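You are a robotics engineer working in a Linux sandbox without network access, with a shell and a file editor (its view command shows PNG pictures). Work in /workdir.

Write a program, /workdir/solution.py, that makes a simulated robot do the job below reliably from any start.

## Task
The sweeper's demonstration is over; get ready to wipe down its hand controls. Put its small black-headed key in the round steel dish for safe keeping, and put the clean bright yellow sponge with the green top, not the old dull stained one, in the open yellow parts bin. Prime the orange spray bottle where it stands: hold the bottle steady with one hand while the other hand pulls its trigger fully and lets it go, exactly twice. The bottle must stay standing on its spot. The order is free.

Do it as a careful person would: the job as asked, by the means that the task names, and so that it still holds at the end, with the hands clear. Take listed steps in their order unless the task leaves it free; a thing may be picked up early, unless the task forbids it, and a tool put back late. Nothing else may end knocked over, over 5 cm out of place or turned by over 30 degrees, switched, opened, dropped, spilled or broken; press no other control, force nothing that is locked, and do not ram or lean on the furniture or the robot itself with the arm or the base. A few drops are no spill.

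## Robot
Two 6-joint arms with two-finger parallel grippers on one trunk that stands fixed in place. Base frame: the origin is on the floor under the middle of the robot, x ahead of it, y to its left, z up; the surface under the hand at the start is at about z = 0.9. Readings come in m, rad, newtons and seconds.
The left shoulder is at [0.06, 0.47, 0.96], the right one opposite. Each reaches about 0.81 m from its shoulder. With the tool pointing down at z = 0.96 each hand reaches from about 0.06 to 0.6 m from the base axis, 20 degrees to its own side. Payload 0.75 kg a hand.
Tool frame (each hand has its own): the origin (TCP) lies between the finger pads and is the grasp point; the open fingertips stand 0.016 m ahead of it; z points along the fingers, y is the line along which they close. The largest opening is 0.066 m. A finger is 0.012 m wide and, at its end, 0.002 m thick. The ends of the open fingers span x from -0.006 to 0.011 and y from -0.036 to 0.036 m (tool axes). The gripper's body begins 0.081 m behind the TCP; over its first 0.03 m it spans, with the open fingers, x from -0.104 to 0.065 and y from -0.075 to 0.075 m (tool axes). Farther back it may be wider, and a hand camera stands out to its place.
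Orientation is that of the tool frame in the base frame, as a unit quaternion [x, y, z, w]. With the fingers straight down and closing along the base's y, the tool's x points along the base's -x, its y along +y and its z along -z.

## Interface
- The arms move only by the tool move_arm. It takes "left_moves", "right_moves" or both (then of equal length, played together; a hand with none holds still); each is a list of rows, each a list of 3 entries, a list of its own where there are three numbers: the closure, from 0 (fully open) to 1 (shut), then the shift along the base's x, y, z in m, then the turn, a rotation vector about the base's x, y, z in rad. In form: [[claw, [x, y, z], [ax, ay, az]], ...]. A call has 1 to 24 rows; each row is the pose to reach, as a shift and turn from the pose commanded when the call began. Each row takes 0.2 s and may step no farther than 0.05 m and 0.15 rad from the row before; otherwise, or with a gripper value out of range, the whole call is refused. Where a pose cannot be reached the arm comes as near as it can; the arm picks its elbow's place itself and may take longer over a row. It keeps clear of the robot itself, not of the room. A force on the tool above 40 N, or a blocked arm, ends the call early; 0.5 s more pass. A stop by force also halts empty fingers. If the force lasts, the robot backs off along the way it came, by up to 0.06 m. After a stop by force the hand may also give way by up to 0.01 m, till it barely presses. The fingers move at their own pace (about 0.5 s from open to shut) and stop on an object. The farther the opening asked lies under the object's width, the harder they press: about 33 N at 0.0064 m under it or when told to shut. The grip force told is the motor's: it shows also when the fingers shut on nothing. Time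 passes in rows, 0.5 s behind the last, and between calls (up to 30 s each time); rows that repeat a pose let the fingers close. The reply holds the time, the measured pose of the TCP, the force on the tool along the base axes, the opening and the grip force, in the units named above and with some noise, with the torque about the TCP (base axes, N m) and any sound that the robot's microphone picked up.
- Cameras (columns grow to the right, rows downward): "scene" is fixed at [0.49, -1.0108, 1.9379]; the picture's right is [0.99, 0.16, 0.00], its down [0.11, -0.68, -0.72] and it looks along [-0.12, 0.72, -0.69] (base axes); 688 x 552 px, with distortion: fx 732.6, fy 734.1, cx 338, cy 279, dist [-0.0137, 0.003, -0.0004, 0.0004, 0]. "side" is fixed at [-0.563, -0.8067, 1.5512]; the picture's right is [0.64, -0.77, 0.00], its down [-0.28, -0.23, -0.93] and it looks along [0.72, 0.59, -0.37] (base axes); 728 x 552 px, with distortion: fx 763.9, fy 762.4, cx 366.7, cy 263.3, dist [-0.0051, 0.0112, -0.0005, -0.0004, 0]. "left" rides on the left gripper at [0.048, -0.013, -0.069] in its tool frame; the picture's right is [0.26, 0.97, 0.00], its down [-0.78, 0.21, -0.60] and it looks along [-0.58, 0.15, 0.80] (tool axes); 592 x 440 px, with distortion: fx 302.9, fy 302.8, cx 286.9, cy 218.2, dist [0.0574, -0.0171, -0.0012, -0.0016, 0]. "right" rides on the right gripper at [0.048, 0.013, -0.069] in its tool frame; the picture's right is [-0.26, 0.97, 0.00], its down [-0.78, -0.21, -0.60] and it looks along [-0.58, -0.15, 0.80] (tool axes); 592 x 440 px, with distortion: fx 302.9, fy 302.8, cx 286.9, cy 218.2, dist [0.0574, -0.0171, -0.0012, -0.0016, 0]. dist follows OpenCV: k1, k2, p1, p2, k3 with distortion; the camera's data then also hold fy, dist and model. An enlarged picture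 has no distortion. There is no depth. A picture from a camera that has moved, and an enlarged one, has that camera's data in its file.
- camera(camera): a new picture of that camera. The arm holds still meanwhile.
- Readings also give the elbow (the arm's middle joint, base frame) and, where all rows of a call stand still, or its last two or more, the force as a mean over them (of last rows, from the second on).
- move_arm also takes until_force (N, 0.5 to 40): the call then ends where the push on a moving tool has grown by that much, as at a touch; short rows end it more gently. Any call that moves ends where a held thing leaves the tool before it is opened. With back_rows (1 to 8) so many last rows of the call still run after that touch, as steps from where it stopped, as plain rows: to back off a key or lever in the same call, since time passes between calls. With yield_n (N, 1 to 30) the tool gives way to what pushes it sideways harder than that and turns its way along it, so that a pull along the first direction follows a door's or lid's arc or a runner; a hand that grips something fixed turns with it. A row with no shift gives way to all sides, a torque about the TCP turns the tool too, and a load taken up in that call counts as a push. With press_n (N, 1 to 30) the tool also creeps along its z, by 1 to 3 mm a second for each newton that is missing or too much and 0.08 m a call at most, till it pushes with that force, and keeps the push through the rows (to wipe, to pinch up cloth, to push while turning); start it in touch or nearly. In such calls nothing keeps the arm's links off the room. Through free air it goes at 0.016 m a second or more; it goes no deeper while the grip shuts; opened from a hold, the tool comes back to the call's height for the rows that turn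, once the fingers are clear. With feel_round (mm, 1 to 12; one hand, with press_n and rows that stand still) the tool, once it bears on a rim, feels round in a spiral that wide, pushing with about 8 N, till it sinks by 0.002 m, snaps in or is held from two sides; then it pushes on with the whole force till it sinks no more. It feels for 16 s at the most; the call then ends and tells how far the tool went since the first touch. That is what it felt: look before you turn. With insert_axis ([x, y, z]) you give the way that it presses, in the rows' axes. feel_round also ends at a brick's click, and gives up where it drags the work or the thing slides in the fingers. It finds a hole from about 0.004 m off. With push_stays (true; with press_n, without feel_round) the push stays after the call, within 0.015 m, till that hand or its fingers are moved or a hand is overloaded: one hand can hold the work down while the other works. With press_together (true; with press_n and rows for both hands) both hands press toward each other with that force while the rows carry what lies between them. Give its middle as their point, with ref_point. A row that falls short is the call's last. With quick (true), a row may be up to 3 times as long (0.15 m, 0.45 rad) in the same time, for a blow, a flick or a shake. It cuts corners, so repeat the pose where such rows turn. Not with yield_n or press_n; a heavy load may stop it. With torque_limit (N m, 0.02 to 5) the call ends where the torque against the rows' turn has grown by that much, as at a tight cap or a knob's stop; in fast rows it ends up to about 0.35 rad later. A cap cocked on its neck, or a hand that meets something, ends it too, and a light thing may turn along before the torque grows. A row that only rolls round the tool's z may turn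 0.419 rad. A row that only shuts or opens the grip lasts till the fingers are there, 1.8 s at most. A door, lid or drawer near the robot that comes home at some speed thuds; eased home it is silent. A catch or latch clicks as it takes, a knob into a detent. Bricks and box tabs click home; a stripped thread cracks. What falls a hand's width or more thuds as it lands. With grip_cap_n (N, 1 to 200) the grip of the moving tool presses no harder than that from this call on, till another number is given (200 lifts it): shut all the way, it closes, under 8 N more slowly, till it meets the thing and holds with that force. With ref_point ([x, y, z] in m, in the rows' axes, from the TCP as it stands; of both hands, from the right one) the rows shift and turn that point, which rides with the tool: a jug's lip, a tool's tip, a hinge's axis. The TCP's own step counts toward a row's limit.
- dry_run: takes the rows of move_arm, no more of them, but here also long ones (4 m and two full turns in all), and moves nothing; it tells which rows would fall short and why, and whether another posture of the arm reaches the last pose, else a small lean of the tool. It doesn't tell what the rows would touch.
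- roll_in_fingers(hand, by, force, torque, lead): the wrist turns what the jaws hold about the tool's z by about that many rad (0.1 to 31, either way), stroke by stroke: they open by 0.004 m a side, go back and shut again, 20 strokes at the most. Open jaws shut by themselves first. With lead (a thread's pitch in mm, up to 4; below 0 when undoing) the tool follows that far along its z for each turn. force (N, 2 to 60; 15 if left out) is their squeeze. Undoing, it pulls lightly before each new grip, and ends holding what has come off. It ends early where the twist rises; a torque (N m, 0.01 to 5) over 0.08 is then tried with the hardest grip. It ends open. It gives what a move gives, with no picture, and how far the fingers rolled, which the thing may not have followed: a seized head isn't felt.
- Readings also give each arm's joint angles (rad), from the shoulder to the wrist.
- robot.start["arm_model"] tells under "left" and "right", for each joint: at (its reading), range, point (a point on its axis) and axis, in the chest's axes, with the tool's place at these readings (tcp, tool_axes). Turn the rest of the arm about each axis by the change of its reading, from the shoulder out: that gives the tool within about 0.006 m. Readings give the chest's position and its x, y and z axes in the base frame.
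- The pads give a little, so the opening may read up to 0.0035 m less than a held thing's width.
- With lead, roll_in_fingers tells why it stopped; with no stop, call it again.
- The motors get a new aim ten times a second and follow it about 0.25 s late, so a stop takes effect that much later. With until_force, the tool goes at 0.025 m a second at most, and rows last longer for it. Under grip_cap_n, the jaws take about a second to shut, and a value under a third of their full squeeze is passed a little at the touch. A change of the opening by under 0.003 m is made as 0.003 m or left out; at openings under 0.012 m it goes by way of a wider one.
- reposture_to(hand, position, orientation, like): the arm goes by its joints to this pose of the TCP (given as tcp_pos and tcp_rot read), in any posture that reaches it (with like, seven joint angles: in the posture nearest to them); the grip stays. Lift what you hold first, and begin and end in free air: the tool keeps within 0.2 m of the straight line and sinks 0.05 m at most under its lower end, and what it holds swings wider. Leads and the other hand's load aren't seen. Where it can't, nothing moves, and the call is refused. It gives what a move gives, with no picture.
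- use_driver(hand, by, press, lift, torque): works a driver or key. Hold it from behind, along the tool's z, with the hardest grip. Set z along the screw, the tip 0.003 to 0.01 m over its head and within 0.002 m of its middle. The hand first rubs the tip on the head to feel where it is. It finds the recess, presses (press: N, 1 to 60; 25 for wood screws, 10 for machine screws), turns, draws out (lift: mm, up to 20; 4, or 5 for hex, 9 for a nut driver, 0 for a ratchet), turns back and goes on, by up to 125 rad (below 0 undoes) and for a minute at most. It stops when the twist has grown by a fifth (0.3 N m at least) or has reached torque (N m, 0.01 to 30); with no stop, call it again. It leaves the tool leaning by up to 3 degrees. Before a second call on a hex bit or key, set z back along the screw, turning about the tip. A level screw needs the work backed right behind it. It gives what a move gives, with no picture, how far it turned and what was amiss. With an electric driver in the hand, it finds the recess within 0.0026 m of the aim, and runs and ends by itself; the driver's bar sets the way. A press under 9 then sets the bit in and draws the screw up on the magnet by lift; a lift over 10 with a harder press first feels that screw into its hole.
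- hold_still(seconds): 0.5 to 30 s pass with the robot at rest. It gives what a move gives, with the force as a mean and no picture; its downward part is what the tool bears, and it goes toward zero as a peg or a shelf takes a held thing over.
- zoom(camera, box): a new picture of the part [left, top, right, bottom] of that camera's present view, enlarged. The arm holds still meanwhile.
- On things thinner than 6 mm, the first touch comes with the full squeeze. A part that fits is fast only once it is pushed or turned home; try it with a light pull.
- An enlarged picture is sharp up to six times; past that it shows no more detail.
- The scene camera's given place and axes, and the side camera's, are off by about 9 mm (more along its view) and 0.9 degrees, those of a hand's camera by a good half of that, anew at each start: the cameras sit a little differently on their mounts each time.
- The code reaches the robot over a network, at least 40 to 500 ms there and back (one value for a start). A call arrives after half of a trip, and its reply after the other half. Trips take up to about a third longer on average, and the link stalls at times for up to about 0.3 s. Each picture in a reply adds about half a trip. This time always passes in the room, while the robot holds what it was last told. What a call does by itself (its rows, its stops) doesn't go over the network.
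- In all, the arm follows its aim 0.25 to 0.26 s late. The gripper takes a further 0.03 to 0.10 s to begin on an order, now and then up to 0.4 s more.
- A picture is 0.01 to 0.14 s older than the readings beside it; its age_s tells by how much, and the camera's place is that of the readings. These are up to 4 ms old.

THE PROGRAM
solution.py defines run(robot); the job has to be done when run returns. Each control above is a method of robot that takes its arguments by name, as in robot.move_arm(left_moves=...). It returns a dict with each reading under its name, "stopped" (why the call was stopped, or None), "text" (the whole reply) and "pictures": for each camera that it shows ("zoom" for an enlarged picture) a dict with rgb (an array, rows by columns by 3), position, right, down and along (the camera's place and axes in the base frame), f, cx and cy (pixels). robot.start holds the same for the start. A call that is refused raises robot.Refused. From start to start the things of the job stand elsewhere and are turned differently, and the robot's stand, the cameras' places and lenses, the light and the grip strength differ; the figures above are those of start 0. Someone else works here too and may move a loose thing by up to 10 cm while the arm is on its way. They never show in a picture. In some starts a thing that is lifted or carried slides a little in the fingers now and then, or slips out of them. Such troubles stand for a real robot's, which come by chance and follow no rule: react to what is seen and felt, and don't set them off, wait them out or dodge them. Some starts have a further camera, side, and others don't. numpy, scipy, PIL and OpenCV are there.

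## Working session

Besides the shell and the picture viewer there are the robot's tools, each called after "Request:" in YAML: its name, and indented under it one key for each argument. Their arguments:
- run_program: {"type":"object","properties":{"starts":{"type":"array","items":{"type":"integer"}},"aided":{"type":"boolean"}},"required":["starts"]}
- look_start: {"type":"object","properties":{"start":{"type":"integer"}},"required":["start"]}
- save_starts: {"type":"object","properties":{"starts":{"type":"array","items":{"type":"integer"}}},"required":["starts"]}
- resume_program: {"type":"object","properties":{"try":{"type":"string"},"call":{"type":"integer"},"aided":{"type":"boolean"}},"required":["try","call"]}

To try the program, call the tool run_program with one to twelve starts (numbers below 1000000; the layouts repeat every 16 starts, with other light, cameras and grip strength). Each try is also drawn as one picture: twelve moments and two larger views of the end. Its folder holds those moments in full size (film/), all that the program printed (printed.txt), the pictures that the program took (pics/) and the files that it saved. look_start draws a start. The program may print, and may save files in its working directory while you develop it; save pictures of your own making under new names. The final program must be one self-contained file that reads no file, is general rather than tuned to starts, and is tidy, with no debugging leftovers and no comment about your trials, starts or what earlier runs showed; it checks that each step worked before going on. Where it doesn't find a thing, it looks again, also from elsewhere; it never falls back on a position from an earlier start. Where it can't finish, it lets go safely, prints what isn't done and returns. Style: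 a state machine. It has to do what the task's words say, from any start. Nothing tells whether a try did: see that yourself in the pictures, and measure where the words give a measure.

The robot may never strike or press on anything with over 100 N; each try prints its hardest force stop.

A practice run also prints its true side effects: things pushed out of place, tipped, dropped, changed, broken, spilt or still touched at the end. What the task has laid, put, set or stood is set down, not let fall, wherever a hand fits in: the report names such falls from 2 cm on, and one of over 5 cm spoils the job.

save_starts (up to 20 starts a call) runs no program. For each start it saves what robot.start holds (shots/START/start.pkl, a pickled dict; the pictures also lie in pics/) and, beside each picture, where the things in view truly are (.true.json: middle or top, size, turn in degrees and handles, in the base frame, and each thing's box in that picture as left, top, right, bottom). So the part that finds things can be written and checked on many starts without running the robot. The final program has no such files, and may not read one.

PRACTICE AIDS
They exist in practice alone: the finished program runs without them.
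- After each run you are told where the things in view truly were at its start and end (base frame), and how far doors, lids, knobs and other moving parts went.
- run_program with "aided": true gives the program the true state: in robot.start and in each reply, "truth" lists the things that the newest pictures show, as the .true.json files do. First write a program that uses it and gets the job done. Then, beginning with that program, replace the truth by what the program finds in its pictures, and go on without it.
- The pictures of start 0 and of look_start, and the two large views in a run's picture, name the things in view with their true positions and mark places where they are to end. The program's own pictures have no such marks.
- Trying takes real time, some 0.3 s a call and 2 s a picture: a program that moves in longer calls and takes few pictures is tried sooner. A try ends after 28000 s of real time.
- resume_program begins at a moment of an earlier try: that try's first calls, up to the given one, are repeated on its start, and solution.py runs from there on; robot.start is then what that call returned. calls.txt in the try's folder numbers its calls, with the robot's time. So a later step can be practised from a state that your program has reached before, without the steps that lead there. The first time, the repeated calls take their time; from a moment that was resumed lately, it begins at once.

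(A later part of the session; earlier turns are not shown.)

View /tmp/scene0.png

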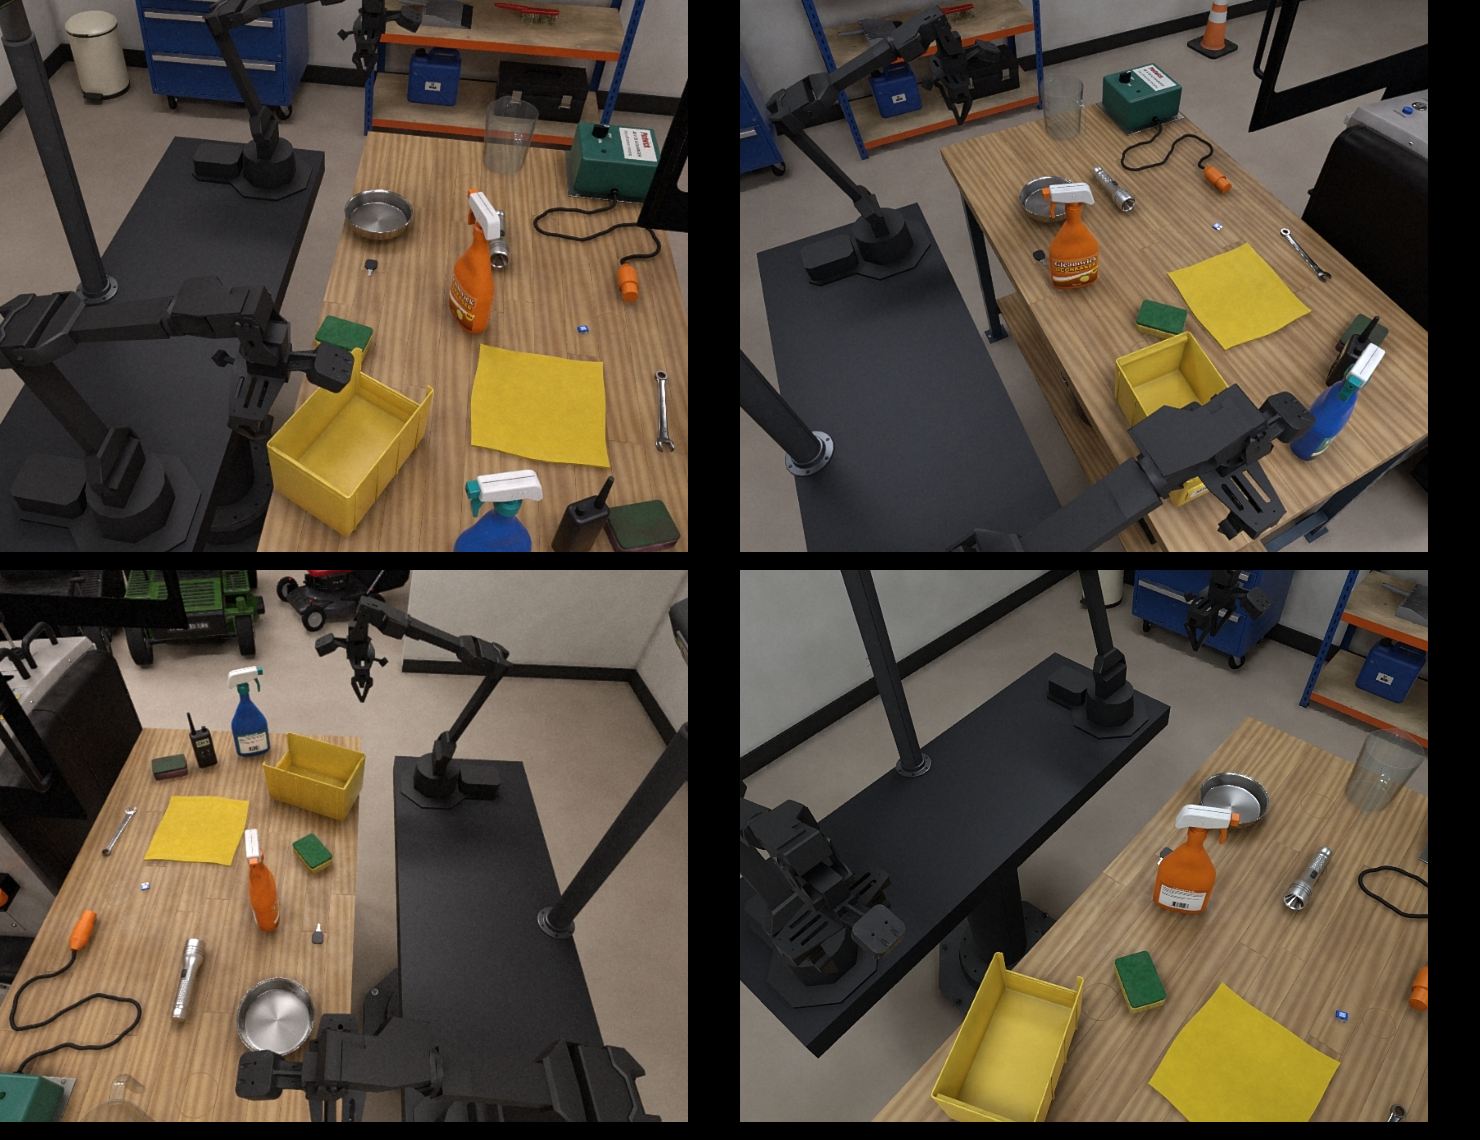

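View /tmp/scene1.png

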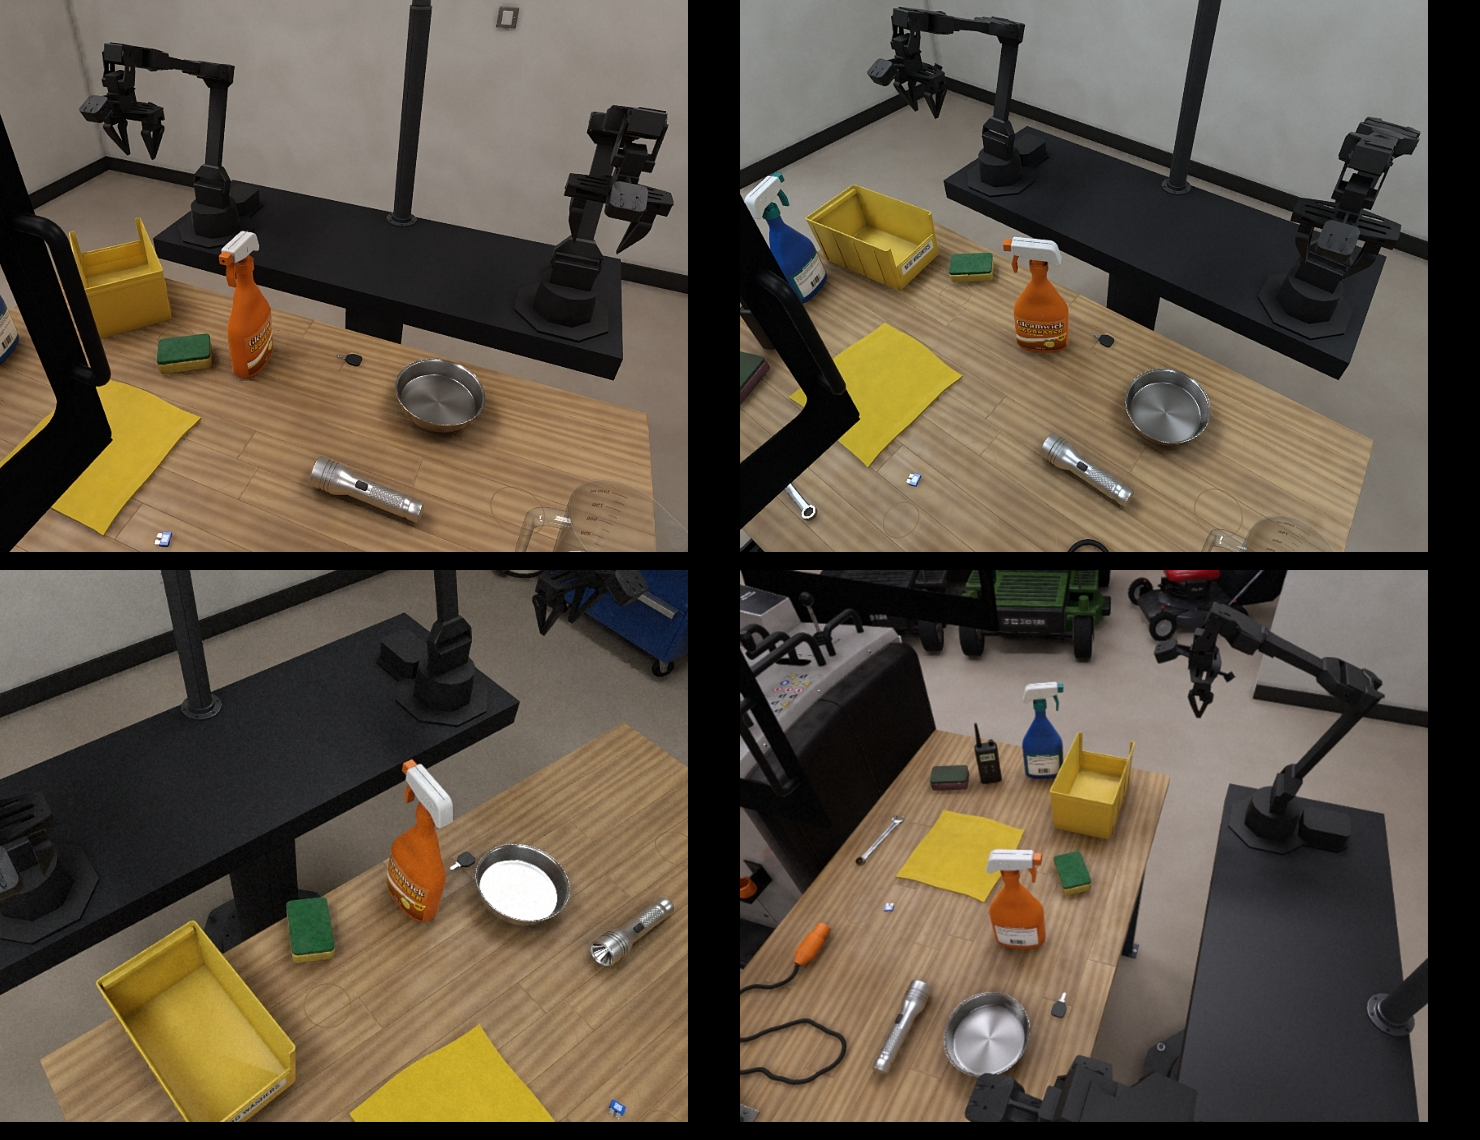

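View /tmp/scene2.png

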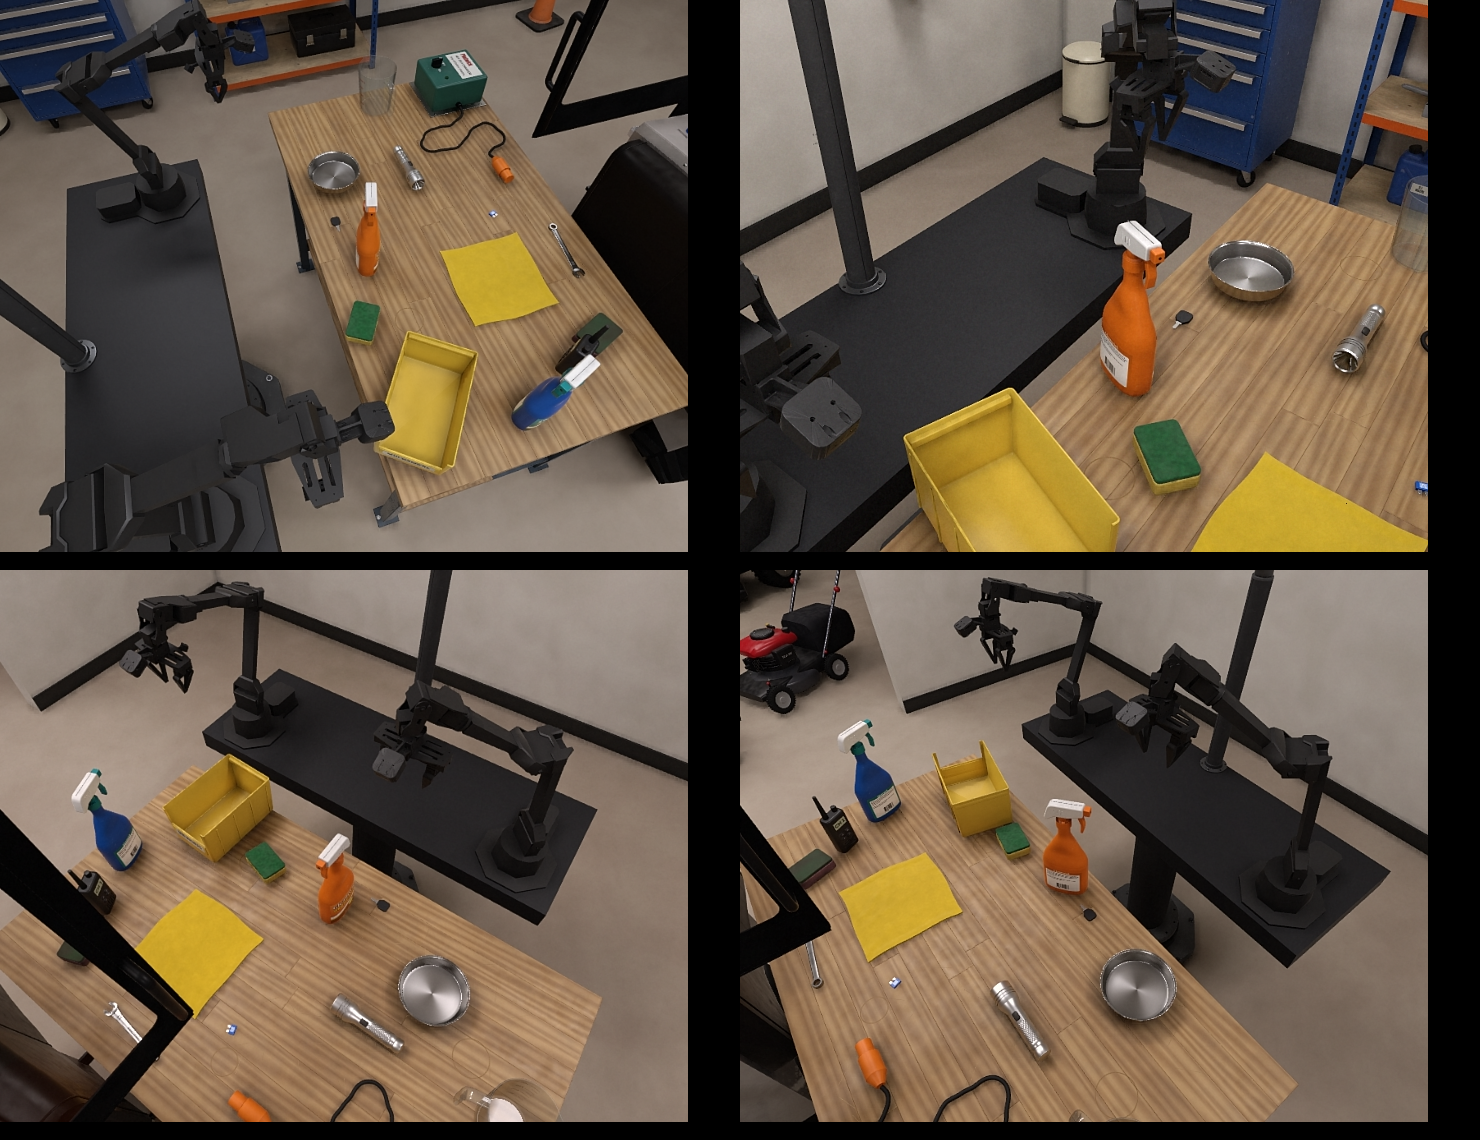

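View /tmp/scene3.png

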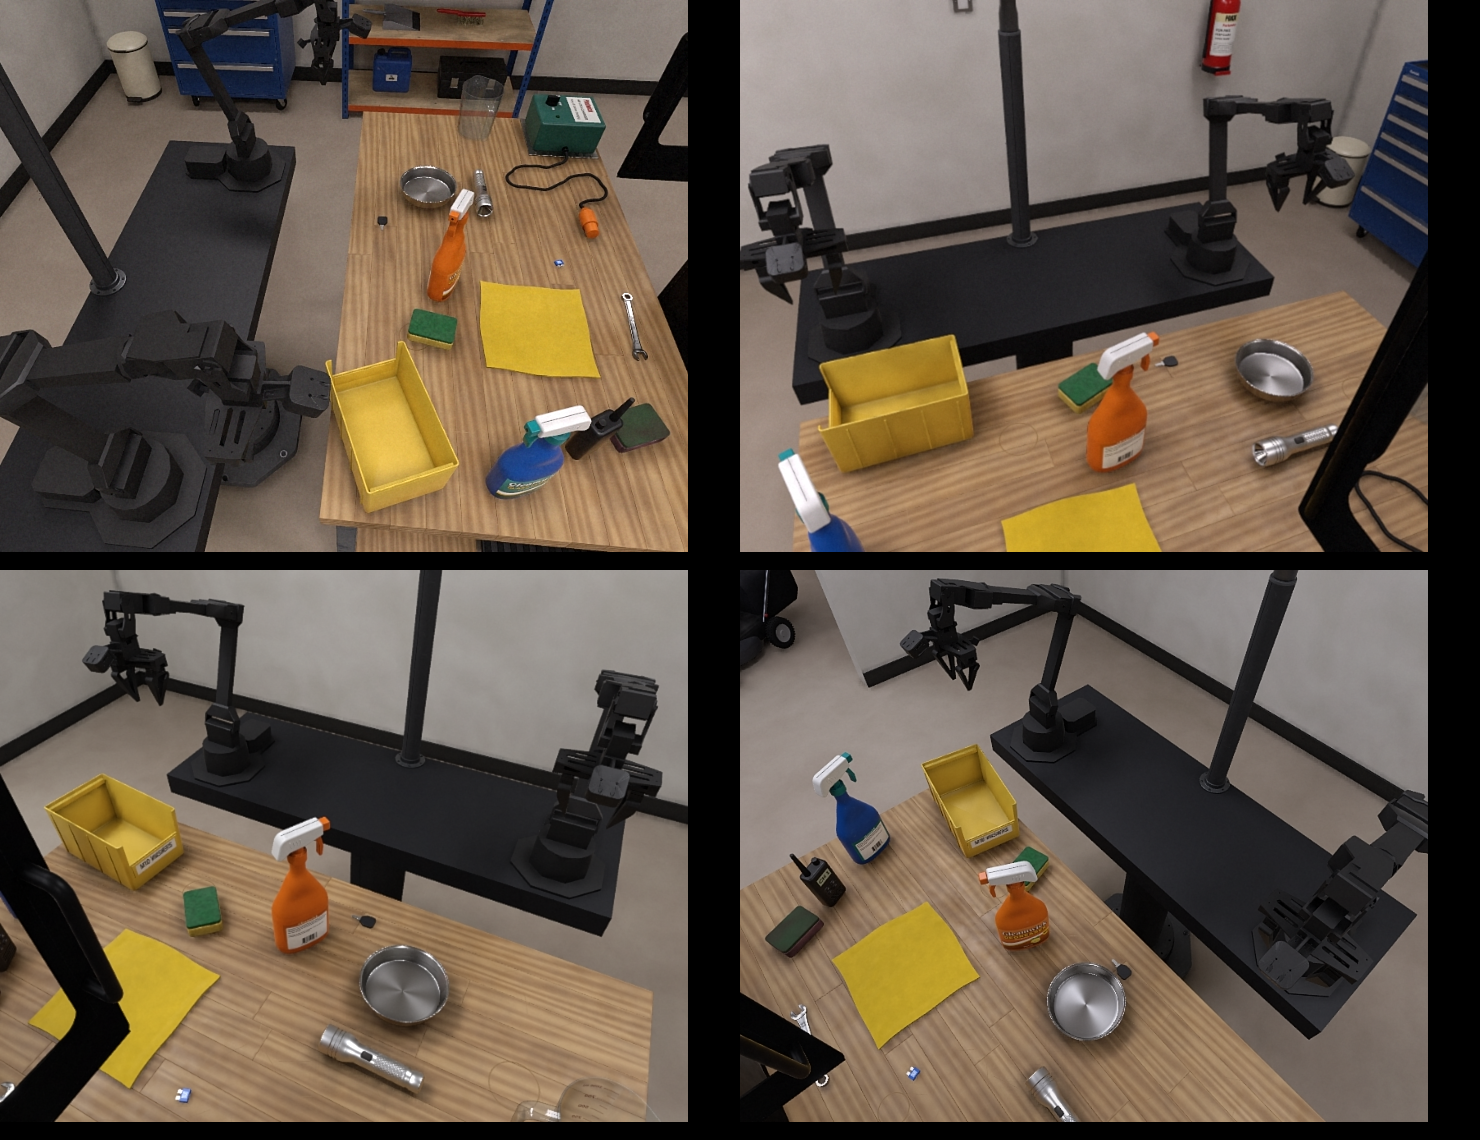

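View /tmp/side0.png

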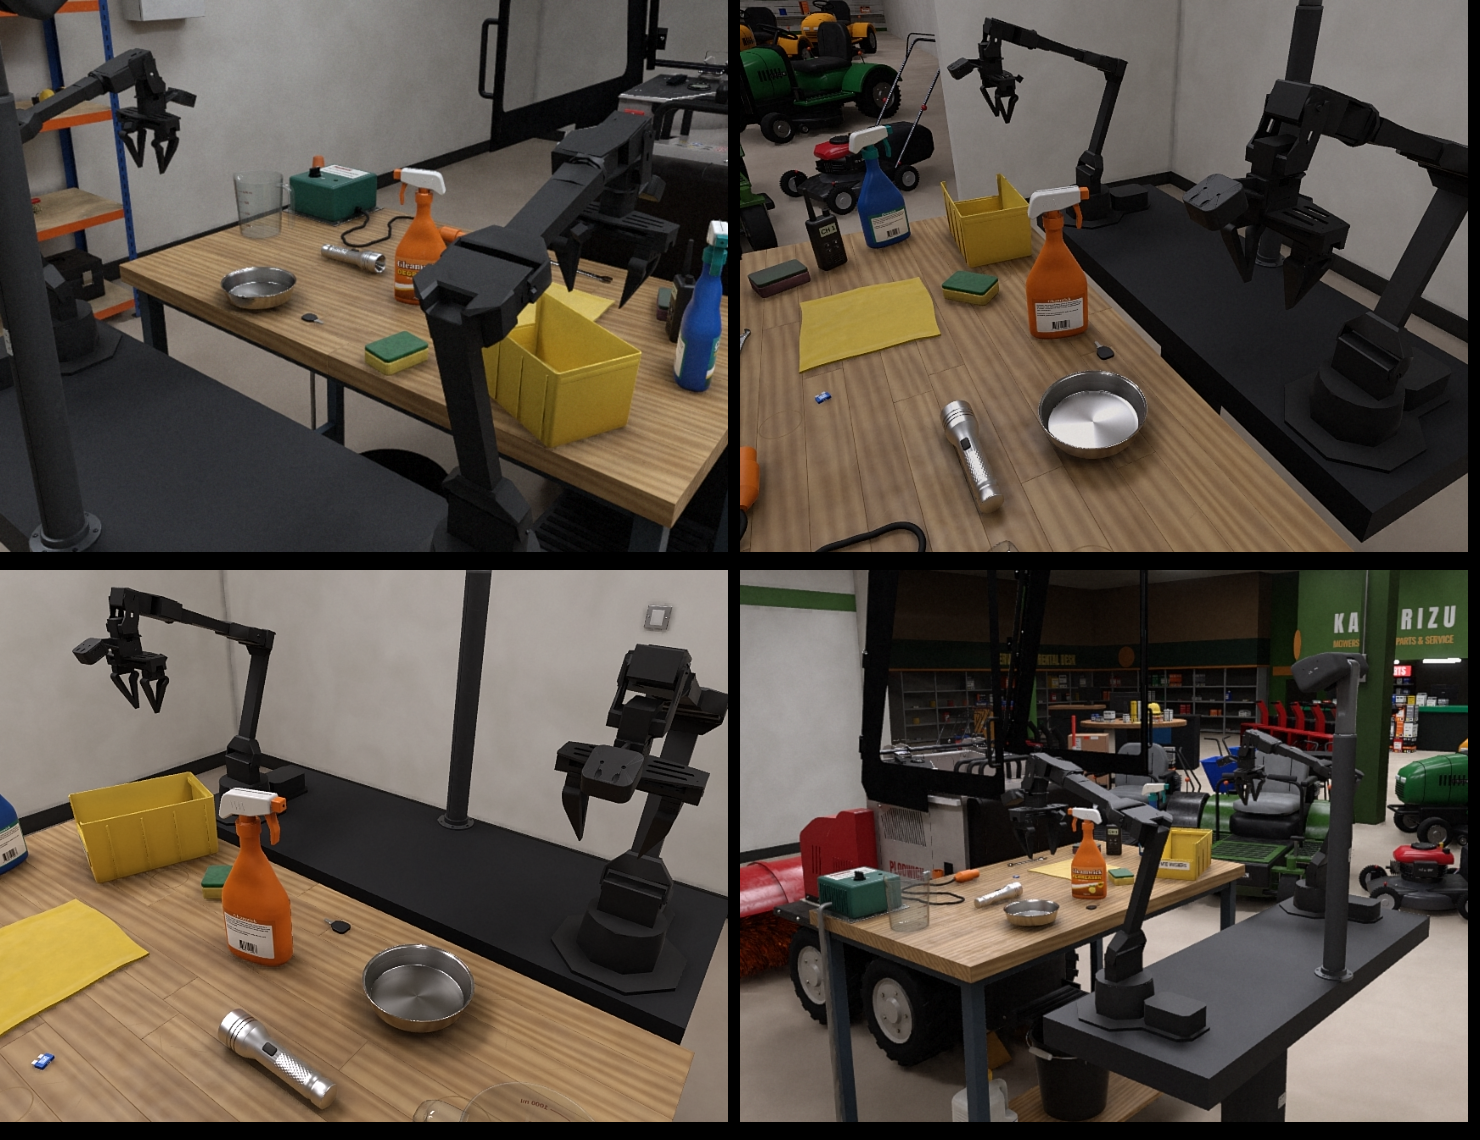

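View /tmp/side2.png

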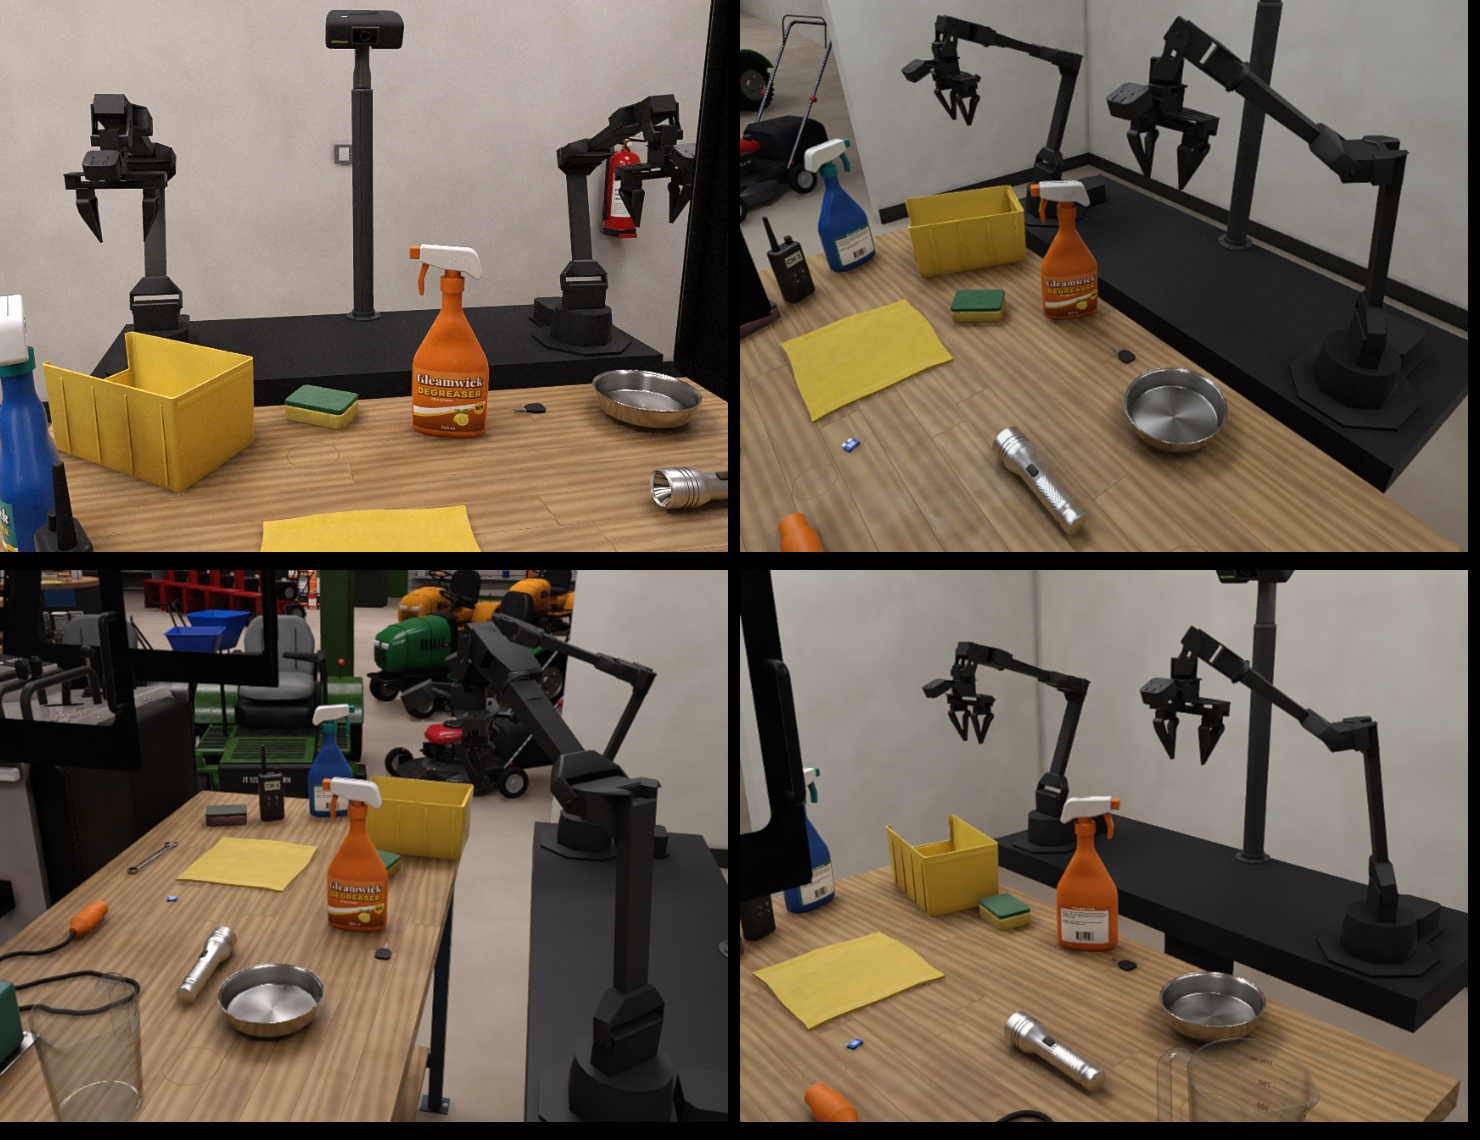

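```bash
cd /workdir; cat > solution.py <<'E'
import numpy as np, pickle, os
def proj(p, X):
    d=np.asarray(X)-p['position']
    return np.array([p['cx']+p['f']*d@p['right']/(d@p['along']), p['cy']+p['f']*d@p['down']/(d@p['along'])]), d@p['along']
def run(robot):
    print(os.getcwd(), os.listdir('.'), [a for a in dir(robot) if a[0]!='_'])
    s=robot.start
    print(s.keys()); print(s.get('truth'))
    T={t['name']:t for t in (s['truth']['things'] if isinstance(s['truth'],dict) else s['truth'])}
    def z(cam,X,half):
        p=s['pictures'][cam]; c,d=proj(p,X); h=half*p['f']/d
        box=[int(c[0]-h),int(c[1]-h),int(c[0]+h),int(c[1]+h)]
        try:
            r=robot.zoom(camera=cam,box=box)
            print(cam,box,{k:(v.shape if k=='rgb' else v) for k,v in r['pictures']['zoom'].items()}, list(r['pictures']))
        except robot.Refused as e: print('refused',e)
    b=np.array(T['degreaser spray']['centre'])
    z('side',b,0.16); z('side',b+[0,0,0.09],0.07); z('scene',b+[0,0,0.09],0.07)
    z('side',T['sponge']['centre'],0.08); z('scene',T['sponge']['centre'],0.08)
    z('scene',T['sweeper key']['centre'],0.06)
    z('scene',T['parts bin']['centre'],0.18)
    z('side',np.array(s['right_tcp_pos'])+[0,0,0.07],0.13)
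    z('scene',np.array(s['left_tcp_pos'])+[0,0,0.07],0.15)
    r=robot.move_arm(left_moves=[[1,[0,0,0],[0,0,0]]]*3,right_moves=[[1,[0,0,0],[0,0,0]]]*3)
    print(r['text'], list(r['pictures']), r.keys())
    z('side',np.array(s['right_tcp_pos'])+[0,0,0.07],0.13)
    r=robot.camera(camera='left'); print(r['text'])
    r=robot.camera(camera='right')
    r=robot.dry_run(left_moves=[[1,[0.2,-0.3,0],[0,0,0]],[1,[0.5,-0.5,0],[0,-1.0,0]]]); print(r)
E
```

```text
(no output)
```

Request:
run_program:
  starts: [8]
  aided: true

```text
start 8: the program ran to its end; ended at 3 s after 14 calls; force stops 0; side effects: none; picture: runs/002_start8/film.png
truly, at the start (base frame, m): sweeper key middle [0.52, 0.149, 0.903], turned -180.0 degrees; steel parts dish middle [0.562, 0.313, 0.921], turned -66.0 degrees; sponge middle [0.49, -0.164, 0.916]; parts bin middle [0.543, -0.396, 0.962], turned -37.0 degrees; degreaser spray middle [0.56, 0.01, 1.035], turned 72.0 degrees; degreaser spray trigger middle [0.549, -0.025, 1.125], turned to -0.0 degrees (shut 0.0, open 20.0); glass cleaner spray trigger middle [0.736, -0.483, 1.125], turned to -0.0 degrees (shut 0.0, open 20.0)
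truly, at the end (base frame, m): sweeper key middle [0.52, 0.149, 0.903], turned -180.0 degrees; steel parts dish middle [0.562, 0.313, 0.921], turned -66.0 degrees; sponge middle [0.49, -0.164, 0.916]; parts bin middle [0.543, -0.396, 0.962], turned -37.0 degrees; degreaser spray middle [0.56, 0.01, 1.035], turned 72.0 degrees; degreaser spray trigger middle [0.549, -0.025, 1.125], turned to -0.0 degrees (shut 0.0, open 20.0); glass cleaner spray trigger middle [0.736, -0.483, 1.125], turned to -0.0 degrees (shut 0.0, open 20.0)
truly, parts that move: degreaser spray trigger turns from 0 (shut) to 20 (open) degrees: -0 at the start, -0 to -0 on the way, -0 at the end; glass cleaner spray trigger turns from 0 (shut) to 20 (open) degrees: -0 at the start, -0 to -0 on the way, -0 at the end
[1.0, 0.0, 0.0], [0.0, 1.0, 0.0], [0.0, 0.0, 1.0]] [] dict_keys(['stopped', 'text', 'clock', 'left_tcp_pos', 'left_tcp_rot', 'left_force', 'left_mean force', 'left_torque', 'left_gripper_width', 'left_grip_force', 'left_joint angles', 'left_elbow', 'right_tcp_pos', 'right_tcp_rot', 'right_force', 'right_mean force', 'right_torque', 'right_gripper_width', 'right_grip_force', 'right_joint angles', 'right_elbow', "left joints allow a turn about the tool's z of", "right joints allow a turn about the tool's z of", 'chest position', 'chest axes', 'truth', 'pictures'])
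side [39, 114, 200, 275] {'position': array([ 1.3796, -0.2276,  1.3354]), 'right': array([0.1478, 0.989 , 0.    ]), 'down': array([ 0.2069, -0.0309, -0.9779]), 'along': array([-0.9671,  0.1445, -0.2092]), 'f': 2170.0, 'cx': 1205.3, 'cy': 508.9, 'age_s': 0.095, 'rgb': (549, 728, 3)} ['zoom']
taken
{'stopped': None, 'text': 'left hand would fall short: row 1, 2 (row 1: joint 5 at its end (1 is at the shoulder); short by 0.087 m and 0.0 rad; no clear posture reaches the last pose from here)', 'left hand would fall short': 'row 1, 2 (row 1: joint 5 at its end (1 is at the shoulder); short by 0.087 m and 0.0 rad; no clear posture reaches the last pose from here)', 'truth': [{'name': 'sweeper key', 'centre': [0.52, 0.149, 0.903], 'size': [0.026, 0.006, 0.05], 'yaw': -180.0, 'tilt': 90, 'foot_top_z': [0.9, 0.906]}, {'name': 'steel parts dish', 'centre': [0.562, 0.313, 0.921], 'size': [0.15, 0.146, 0.042], 'yaw': -66.0, 'tilt': 0, 'foot_top_z': [0.9, 0.942]}, {'name': 'sponge', 'centre': [0.49, -0.164, 0.916], 'corners': [[0.492, -0.218, 0.903], [0.539, -0.142, 0.903], [0.488, -0.11, 0.903], [0.441, -0.186, 0.917]], 'top_z': 0.932}, {'name': 'parts bin', 'centre': [0.543, -0.396, 0.962], 'size': [0.15, 0.235, 0.125], 'yaw': -37.0, 'tilt': 0, 'foot_top_z': [0.9, 1.025], 'handles': [[0.474, -0.488, 0.965]]}, {'name': 'degreaser spray', 'centre': [0.56, 0.01, 1.035], 'size': [0.111, 0.058, 0.27], 'yaw': 72.0, 'tilt': 0, 'foot_top_z': [0.9, 1.17]}, {'name': 'degreaser spray trigger', 'centre': [0.549, -0.025, 1.125], 'handles': [[0.547, -0.032, 1.12]], 'moves': 'turns', 'axis': [0.95, -0.31, 0.0], 'pivot': [0.55, -0.021, 1.148], 'now': -0.0, 'shut_open': [0.0, 20.0]}, {'name': 'glass cleaner spray trigger', 'centre': [0.736, -0.483, 1.125], 'handles': [[0.729, -0.485, 1.12]], 'moves':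 'turns', 'axis': [0.34, -0.94, 0.0], 'pivot': [0.739, -0.481, 1.148], 'now': -0.0, 'shut_open': [0.0, 20.0]}], 'pictures': {}}
```

```bash
cd /workdir; ls runs/*/ runs/*/pics; cut -c1-420 runs/002_start8/printed.txt | grep -v truth | head -60; cat runs/002_start8/calls.txt | cut -c1-200
cat > mont.py <<'E'
import sys
from PIL import Image, ImageDraw
out=sys.argv[1]; cols=int(sys.argv[2]); w=int(sys.argv[3]); fs=sys.argv[4:]
ims=[Image.open(f).convert('RGB') for f in fs]
ims=[i.resize((w,int(i.height*w/i.width)),Image.LANCZOS) for i in ims]
h=max(i.height for i in ims); rows=(len(ims)+cols-1)//cols
W=Image.new('RGB',(cols*w,rows*h))
for k,i in enumerate(ims):
    ImageDraw.Draw(i).text((3,3),'/'.join(fs[k].split('/')[-3:]).replace('/pics',''),fill=(255,255,0))
    W.paste(i,((k%cols)*w,(k//cols)*h))
W.save(out)
E
```

```text
runs/002_start8/:
calls.txt
film
film.png
pics
printed.txt
solution.py

runs/002_start8/pics:
000_left.json
000_left.png
000_right.json
000_right.png
000_scene.json
000_scene.png
000_side.json
000_side.png
001_zoom.json
001_zoom.png
002_zoom.json
002_zoom.png
003_zoom.json
003_zoom.png
004_zoom.json
004_zoom.png
005_zoom.json
005_zoom.png
006_zoom.json
006_zoom.png
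007_zoom.json
007_zoom.png
008_zoom.json
008_zoom.png
009_zoom.json
009_zoom.png
011_zoom.json
011_zoom.png
012_left.json
012_left.png
013_right.json
013_right.png
/workdir/runs/002_start8 ['.link', 'solution.py', 'printed.txt', 'pics'] ['Refused', 'start']
[{'name': 'sweeper key', 'centre': [0.52, 0.149, 0.903], 'size': [0.026, 0.006, 0.05], 'yaw': -180.0, 'tilt': 90, 'foot_top_z': [0.9, 0.906]}, {'name': 'steel parts dish', 'centre': [0.562, 0.313, 0.921], 'size': [0.15, 0.146, 0.042], 'yaw': -66.0, 'tilt': 0, 'foot_top_z': [0.9, 0.942]}, {'name': 'sponge', 'centre': [0.49, -0.164, 0.916], 'corners': [[0.492, -0.218, 0.903], [0.539, -0.142, 0.903], [0.488, -0.11, 0.90
side [333, 232, 562, 461] {'position': array([ 1.3796, -0.2276,  1.3354]), 'right': array([0.1478, 0.989 , 0.    ]), 'down': array([ 0.2069, -0.0309, -0.9779]), 'along': array([-0.9671,  0.1445, -0.2092]), 'f': 1523.9, 'cx': 170.3, 'cy': 74.9, 'age_s': 0.072, 'rgb': (549, 728, 3)} ['zoom']
side [398, 233, 501, 335] {'position': array([ 1.3796, -0.2276,  1.3354]), 'right': array([0.1478, 0.989 , 0.    ]), 'down': array([ 0.2069, -0.0309, -0.9779]), 'along': array([-0.9671,  0.1445, -0.2092]), 'f': 3423.3, 'cx': -81.1, 'cy': 163.1, 'age_s': 0.048, 'rgb': (549, 728, 3)} ['zoom']
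scene [333, 173, 397, 237] {'position': array([ 0.3074, -0.6011,  1.8944]), 'right': array([ 0.9551, -0.2962,  0.    ]), 'down': array([-0.2529, -0.8154, -0.5208]), 'along': array([ 0.1543,  0.4974, -0.8537]), 'f': 3901.6, 'cx': 112.6, 'cy': 906.9, 'age_s': 0.095, 'rgb': (548, 688, 3)} ['zoom']
side [267, 359, 374, 465] {'position': array([ 1.3796, -0.2276,  1.3354]), 'right': array([0.1478, 0.989 , 0.    ]), 'down': array([ 0.2069, -0.0309, -0.9779]), 'along': array([-0.9671,  0.1445, -0.2092]), 'f': 3292.1, 'cx': 602.6, 'cy': -495.4, 'age_s': 0.068, 'rgb': (549, 728, 3)} ['zoom']
scene [323, 290, 390, 357] {'position': array([ 0.3074, -0.6011,  1.8944]), 'right': array([ 0.9551, -0.2962,  0.    ]), 'down': array([-0.2529, -0.8154, -0.5208]), 'along': array([ 0.1543,  0.4974, -0.8537]), 'f': 3729.1, 'cx': 192.4, 'cy': -90.3, 'age_s': 0.048, 'rgb': (548, 688, 3)} ['zoom']
scene [309, 202, 352, 246] {'position': array([ 0.3074, -0.6011,  1.8944]), 'right': array([ 0.9551, -0.2962,  0.    ]), 'down': array([-0.2529, -0.8154, -0.5208]), 'along': array([ 0.1543,  0.4974, -0.8537]), 'f': 5673.8, 'cx': 437.6, 'cy': 958.4, 'age_s': 0.081, 'rgb': (548, 688, 3)} ['zoom']
scene [330, 317, 505, 492] {'position': array([ 0.3074, -0.6011,  1.8944]), 'right': array([ 0.9551, -0.2962,  0.    ]), 'down': array([-0.2529, -0.8154, -0.5208]), 'along': array([ 0.1543,  0.4974, -0.8537]), 'f': 1419.8, 'cx': 95.0, 'cy': -118.5, 'age_s': 0.058, 'rgb': (548, 688, 3)} ['zoom']
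side [39, 114, 200, 275] {'position': array([ 1.3796, -0.2276,  1.3354]), 'right': array([0.1478, 0.989 , 0.    ]), 'down': array([ 0.2069, -0.0309, -0.9779]), 'along': array([-0.9671,  0.1445, -0.2092]), 'f': 2170.0, 'cx': 1205.3, 'cy': 508.9, 'age_s': 0.098, 'rgb': (549, 728, 3)} ['zoom']
scene [141, 0, 266, 124] {'position': array([ 0.3074, -0.6011,  1.8944]), 'right': array([ 0.9551, -0.2962,  0.    ]), 'down': array([-0.2529, -0.8154, -0.5208]), 'along': array([ 0.1543,  0.4974, -0.8537]), 'f': 1991.8, 'cx': 935.8, 'cy': 1225.7, 'age_s': 0.077, 'rgb': (548, 688, 3)} ['zoom']
clock: 2.6
left_tcp_pos: [0.3003, 0.4701, 1.1582]
left_tcp_rot: [-0.002, 1.0, 0.0, -0.003]
left_force: [-0.9, -2.1, -1.6]
left_mean force: [-0.82, -0.67, -1.66]
left_torque: [0.11, -0.27, 0.08]
left_gripper_width: 0.0
left_grip_force: 25.7
left_joint angles: [0.0, -0.337, 0.0, 1.585, 0.0, 1.901, 0.002]
left_elbow: [0.017, 0.47, 1.2627]
right_tcp_pos: [0.3005, -0.4699, 1.1581]
right_tcp_rot: [0.001, 1.0, 0.001, -0.004]
right_force: [-2.7, 0.8, -4.1]
right_mean force: [-2.13, 0.52, -2.88]
right_torque: [0.09, -0.24, 0.02]
right_gripper_width: 0.0
right_grip_force: 23.9
right_joint angles: [0.0, -0.335, 0.0, 1.585, 0.002, 1.901, 0.002]
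right_elbow: [0.017, -0.4699, 1.263]
left joints allow a turn about the tool's z of: [2.967, -2.967]
right joints allow a turn about the tool's z of: [2.967, -2.967]
chest position: [-0.0001, 0.0, 0.96]
chest axes: [[1.0, 0.0, 0.0], [0.0, 1.0, 0.0], [0.0, 0.0, 1.0]] [] dict_keys(['stopped', 'text', 'clock', 'left_tcp_pos', 'left_tcp_rot', 'left_force', 'left_mean force', 'left_torque', 'left_gripper_width', 'left_grip_force', 'left_joint angles', 'left_elbow', 'right_tcp_pos', 'right_tcp_rot', 'right_force', 'right_mean force', 'right_torque', 'right_gripper_width', 'right_grip_force', 'right_joint angles', 'right_e
side [39, 114, 200, 275] {'position': array([ 1.3796, -0.2276,  1.3354]), 'right': array([0.1478, 0.989 , 0.    ]), 'down': array([ 0.2069, -0.0309, -0.9779]), 'along': array([-0.9671,  0.1445, -0.2092]), 'f': 2170.0, 'cx': 1205.3, 'cy': 508.9, 'age_s': 0.095, 'rgb': (549, 728, 3)} ['zoom']
taken
1 0.1 s zoom
2 0.2 s zoom
3 0.3 s zoom
4 0.4 s zoom
5 0.5 s zoom
6 0.6 s zoom
7 0.7 s zoom
8 0.8 s zoom
9 0.9 s zoom
10 2.6 s move_arm
11 2.6 s zoom
12 2.8 s camera
13 2.9 s camera
14 3.0 s dry_run
```

```bash
cd /workdir; P=runs/002_start8/pics; python3 mont.py /tmp/a.png 2 728 $P/001_zoom.png $P/002_zoom.png $P/008_zoom.png $P/011_zoom.png;  python3 mont.py /tmp/b.png 3 490 $P/003_zoom.png $P/004_zoom.png $P/005_zoom.png $P/006_zoom.png $P/007_zoom.png $P/009_zoom.png $P/000_left.png $P/012_left.png $P/013_right.png
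```

```text
(no output)
```

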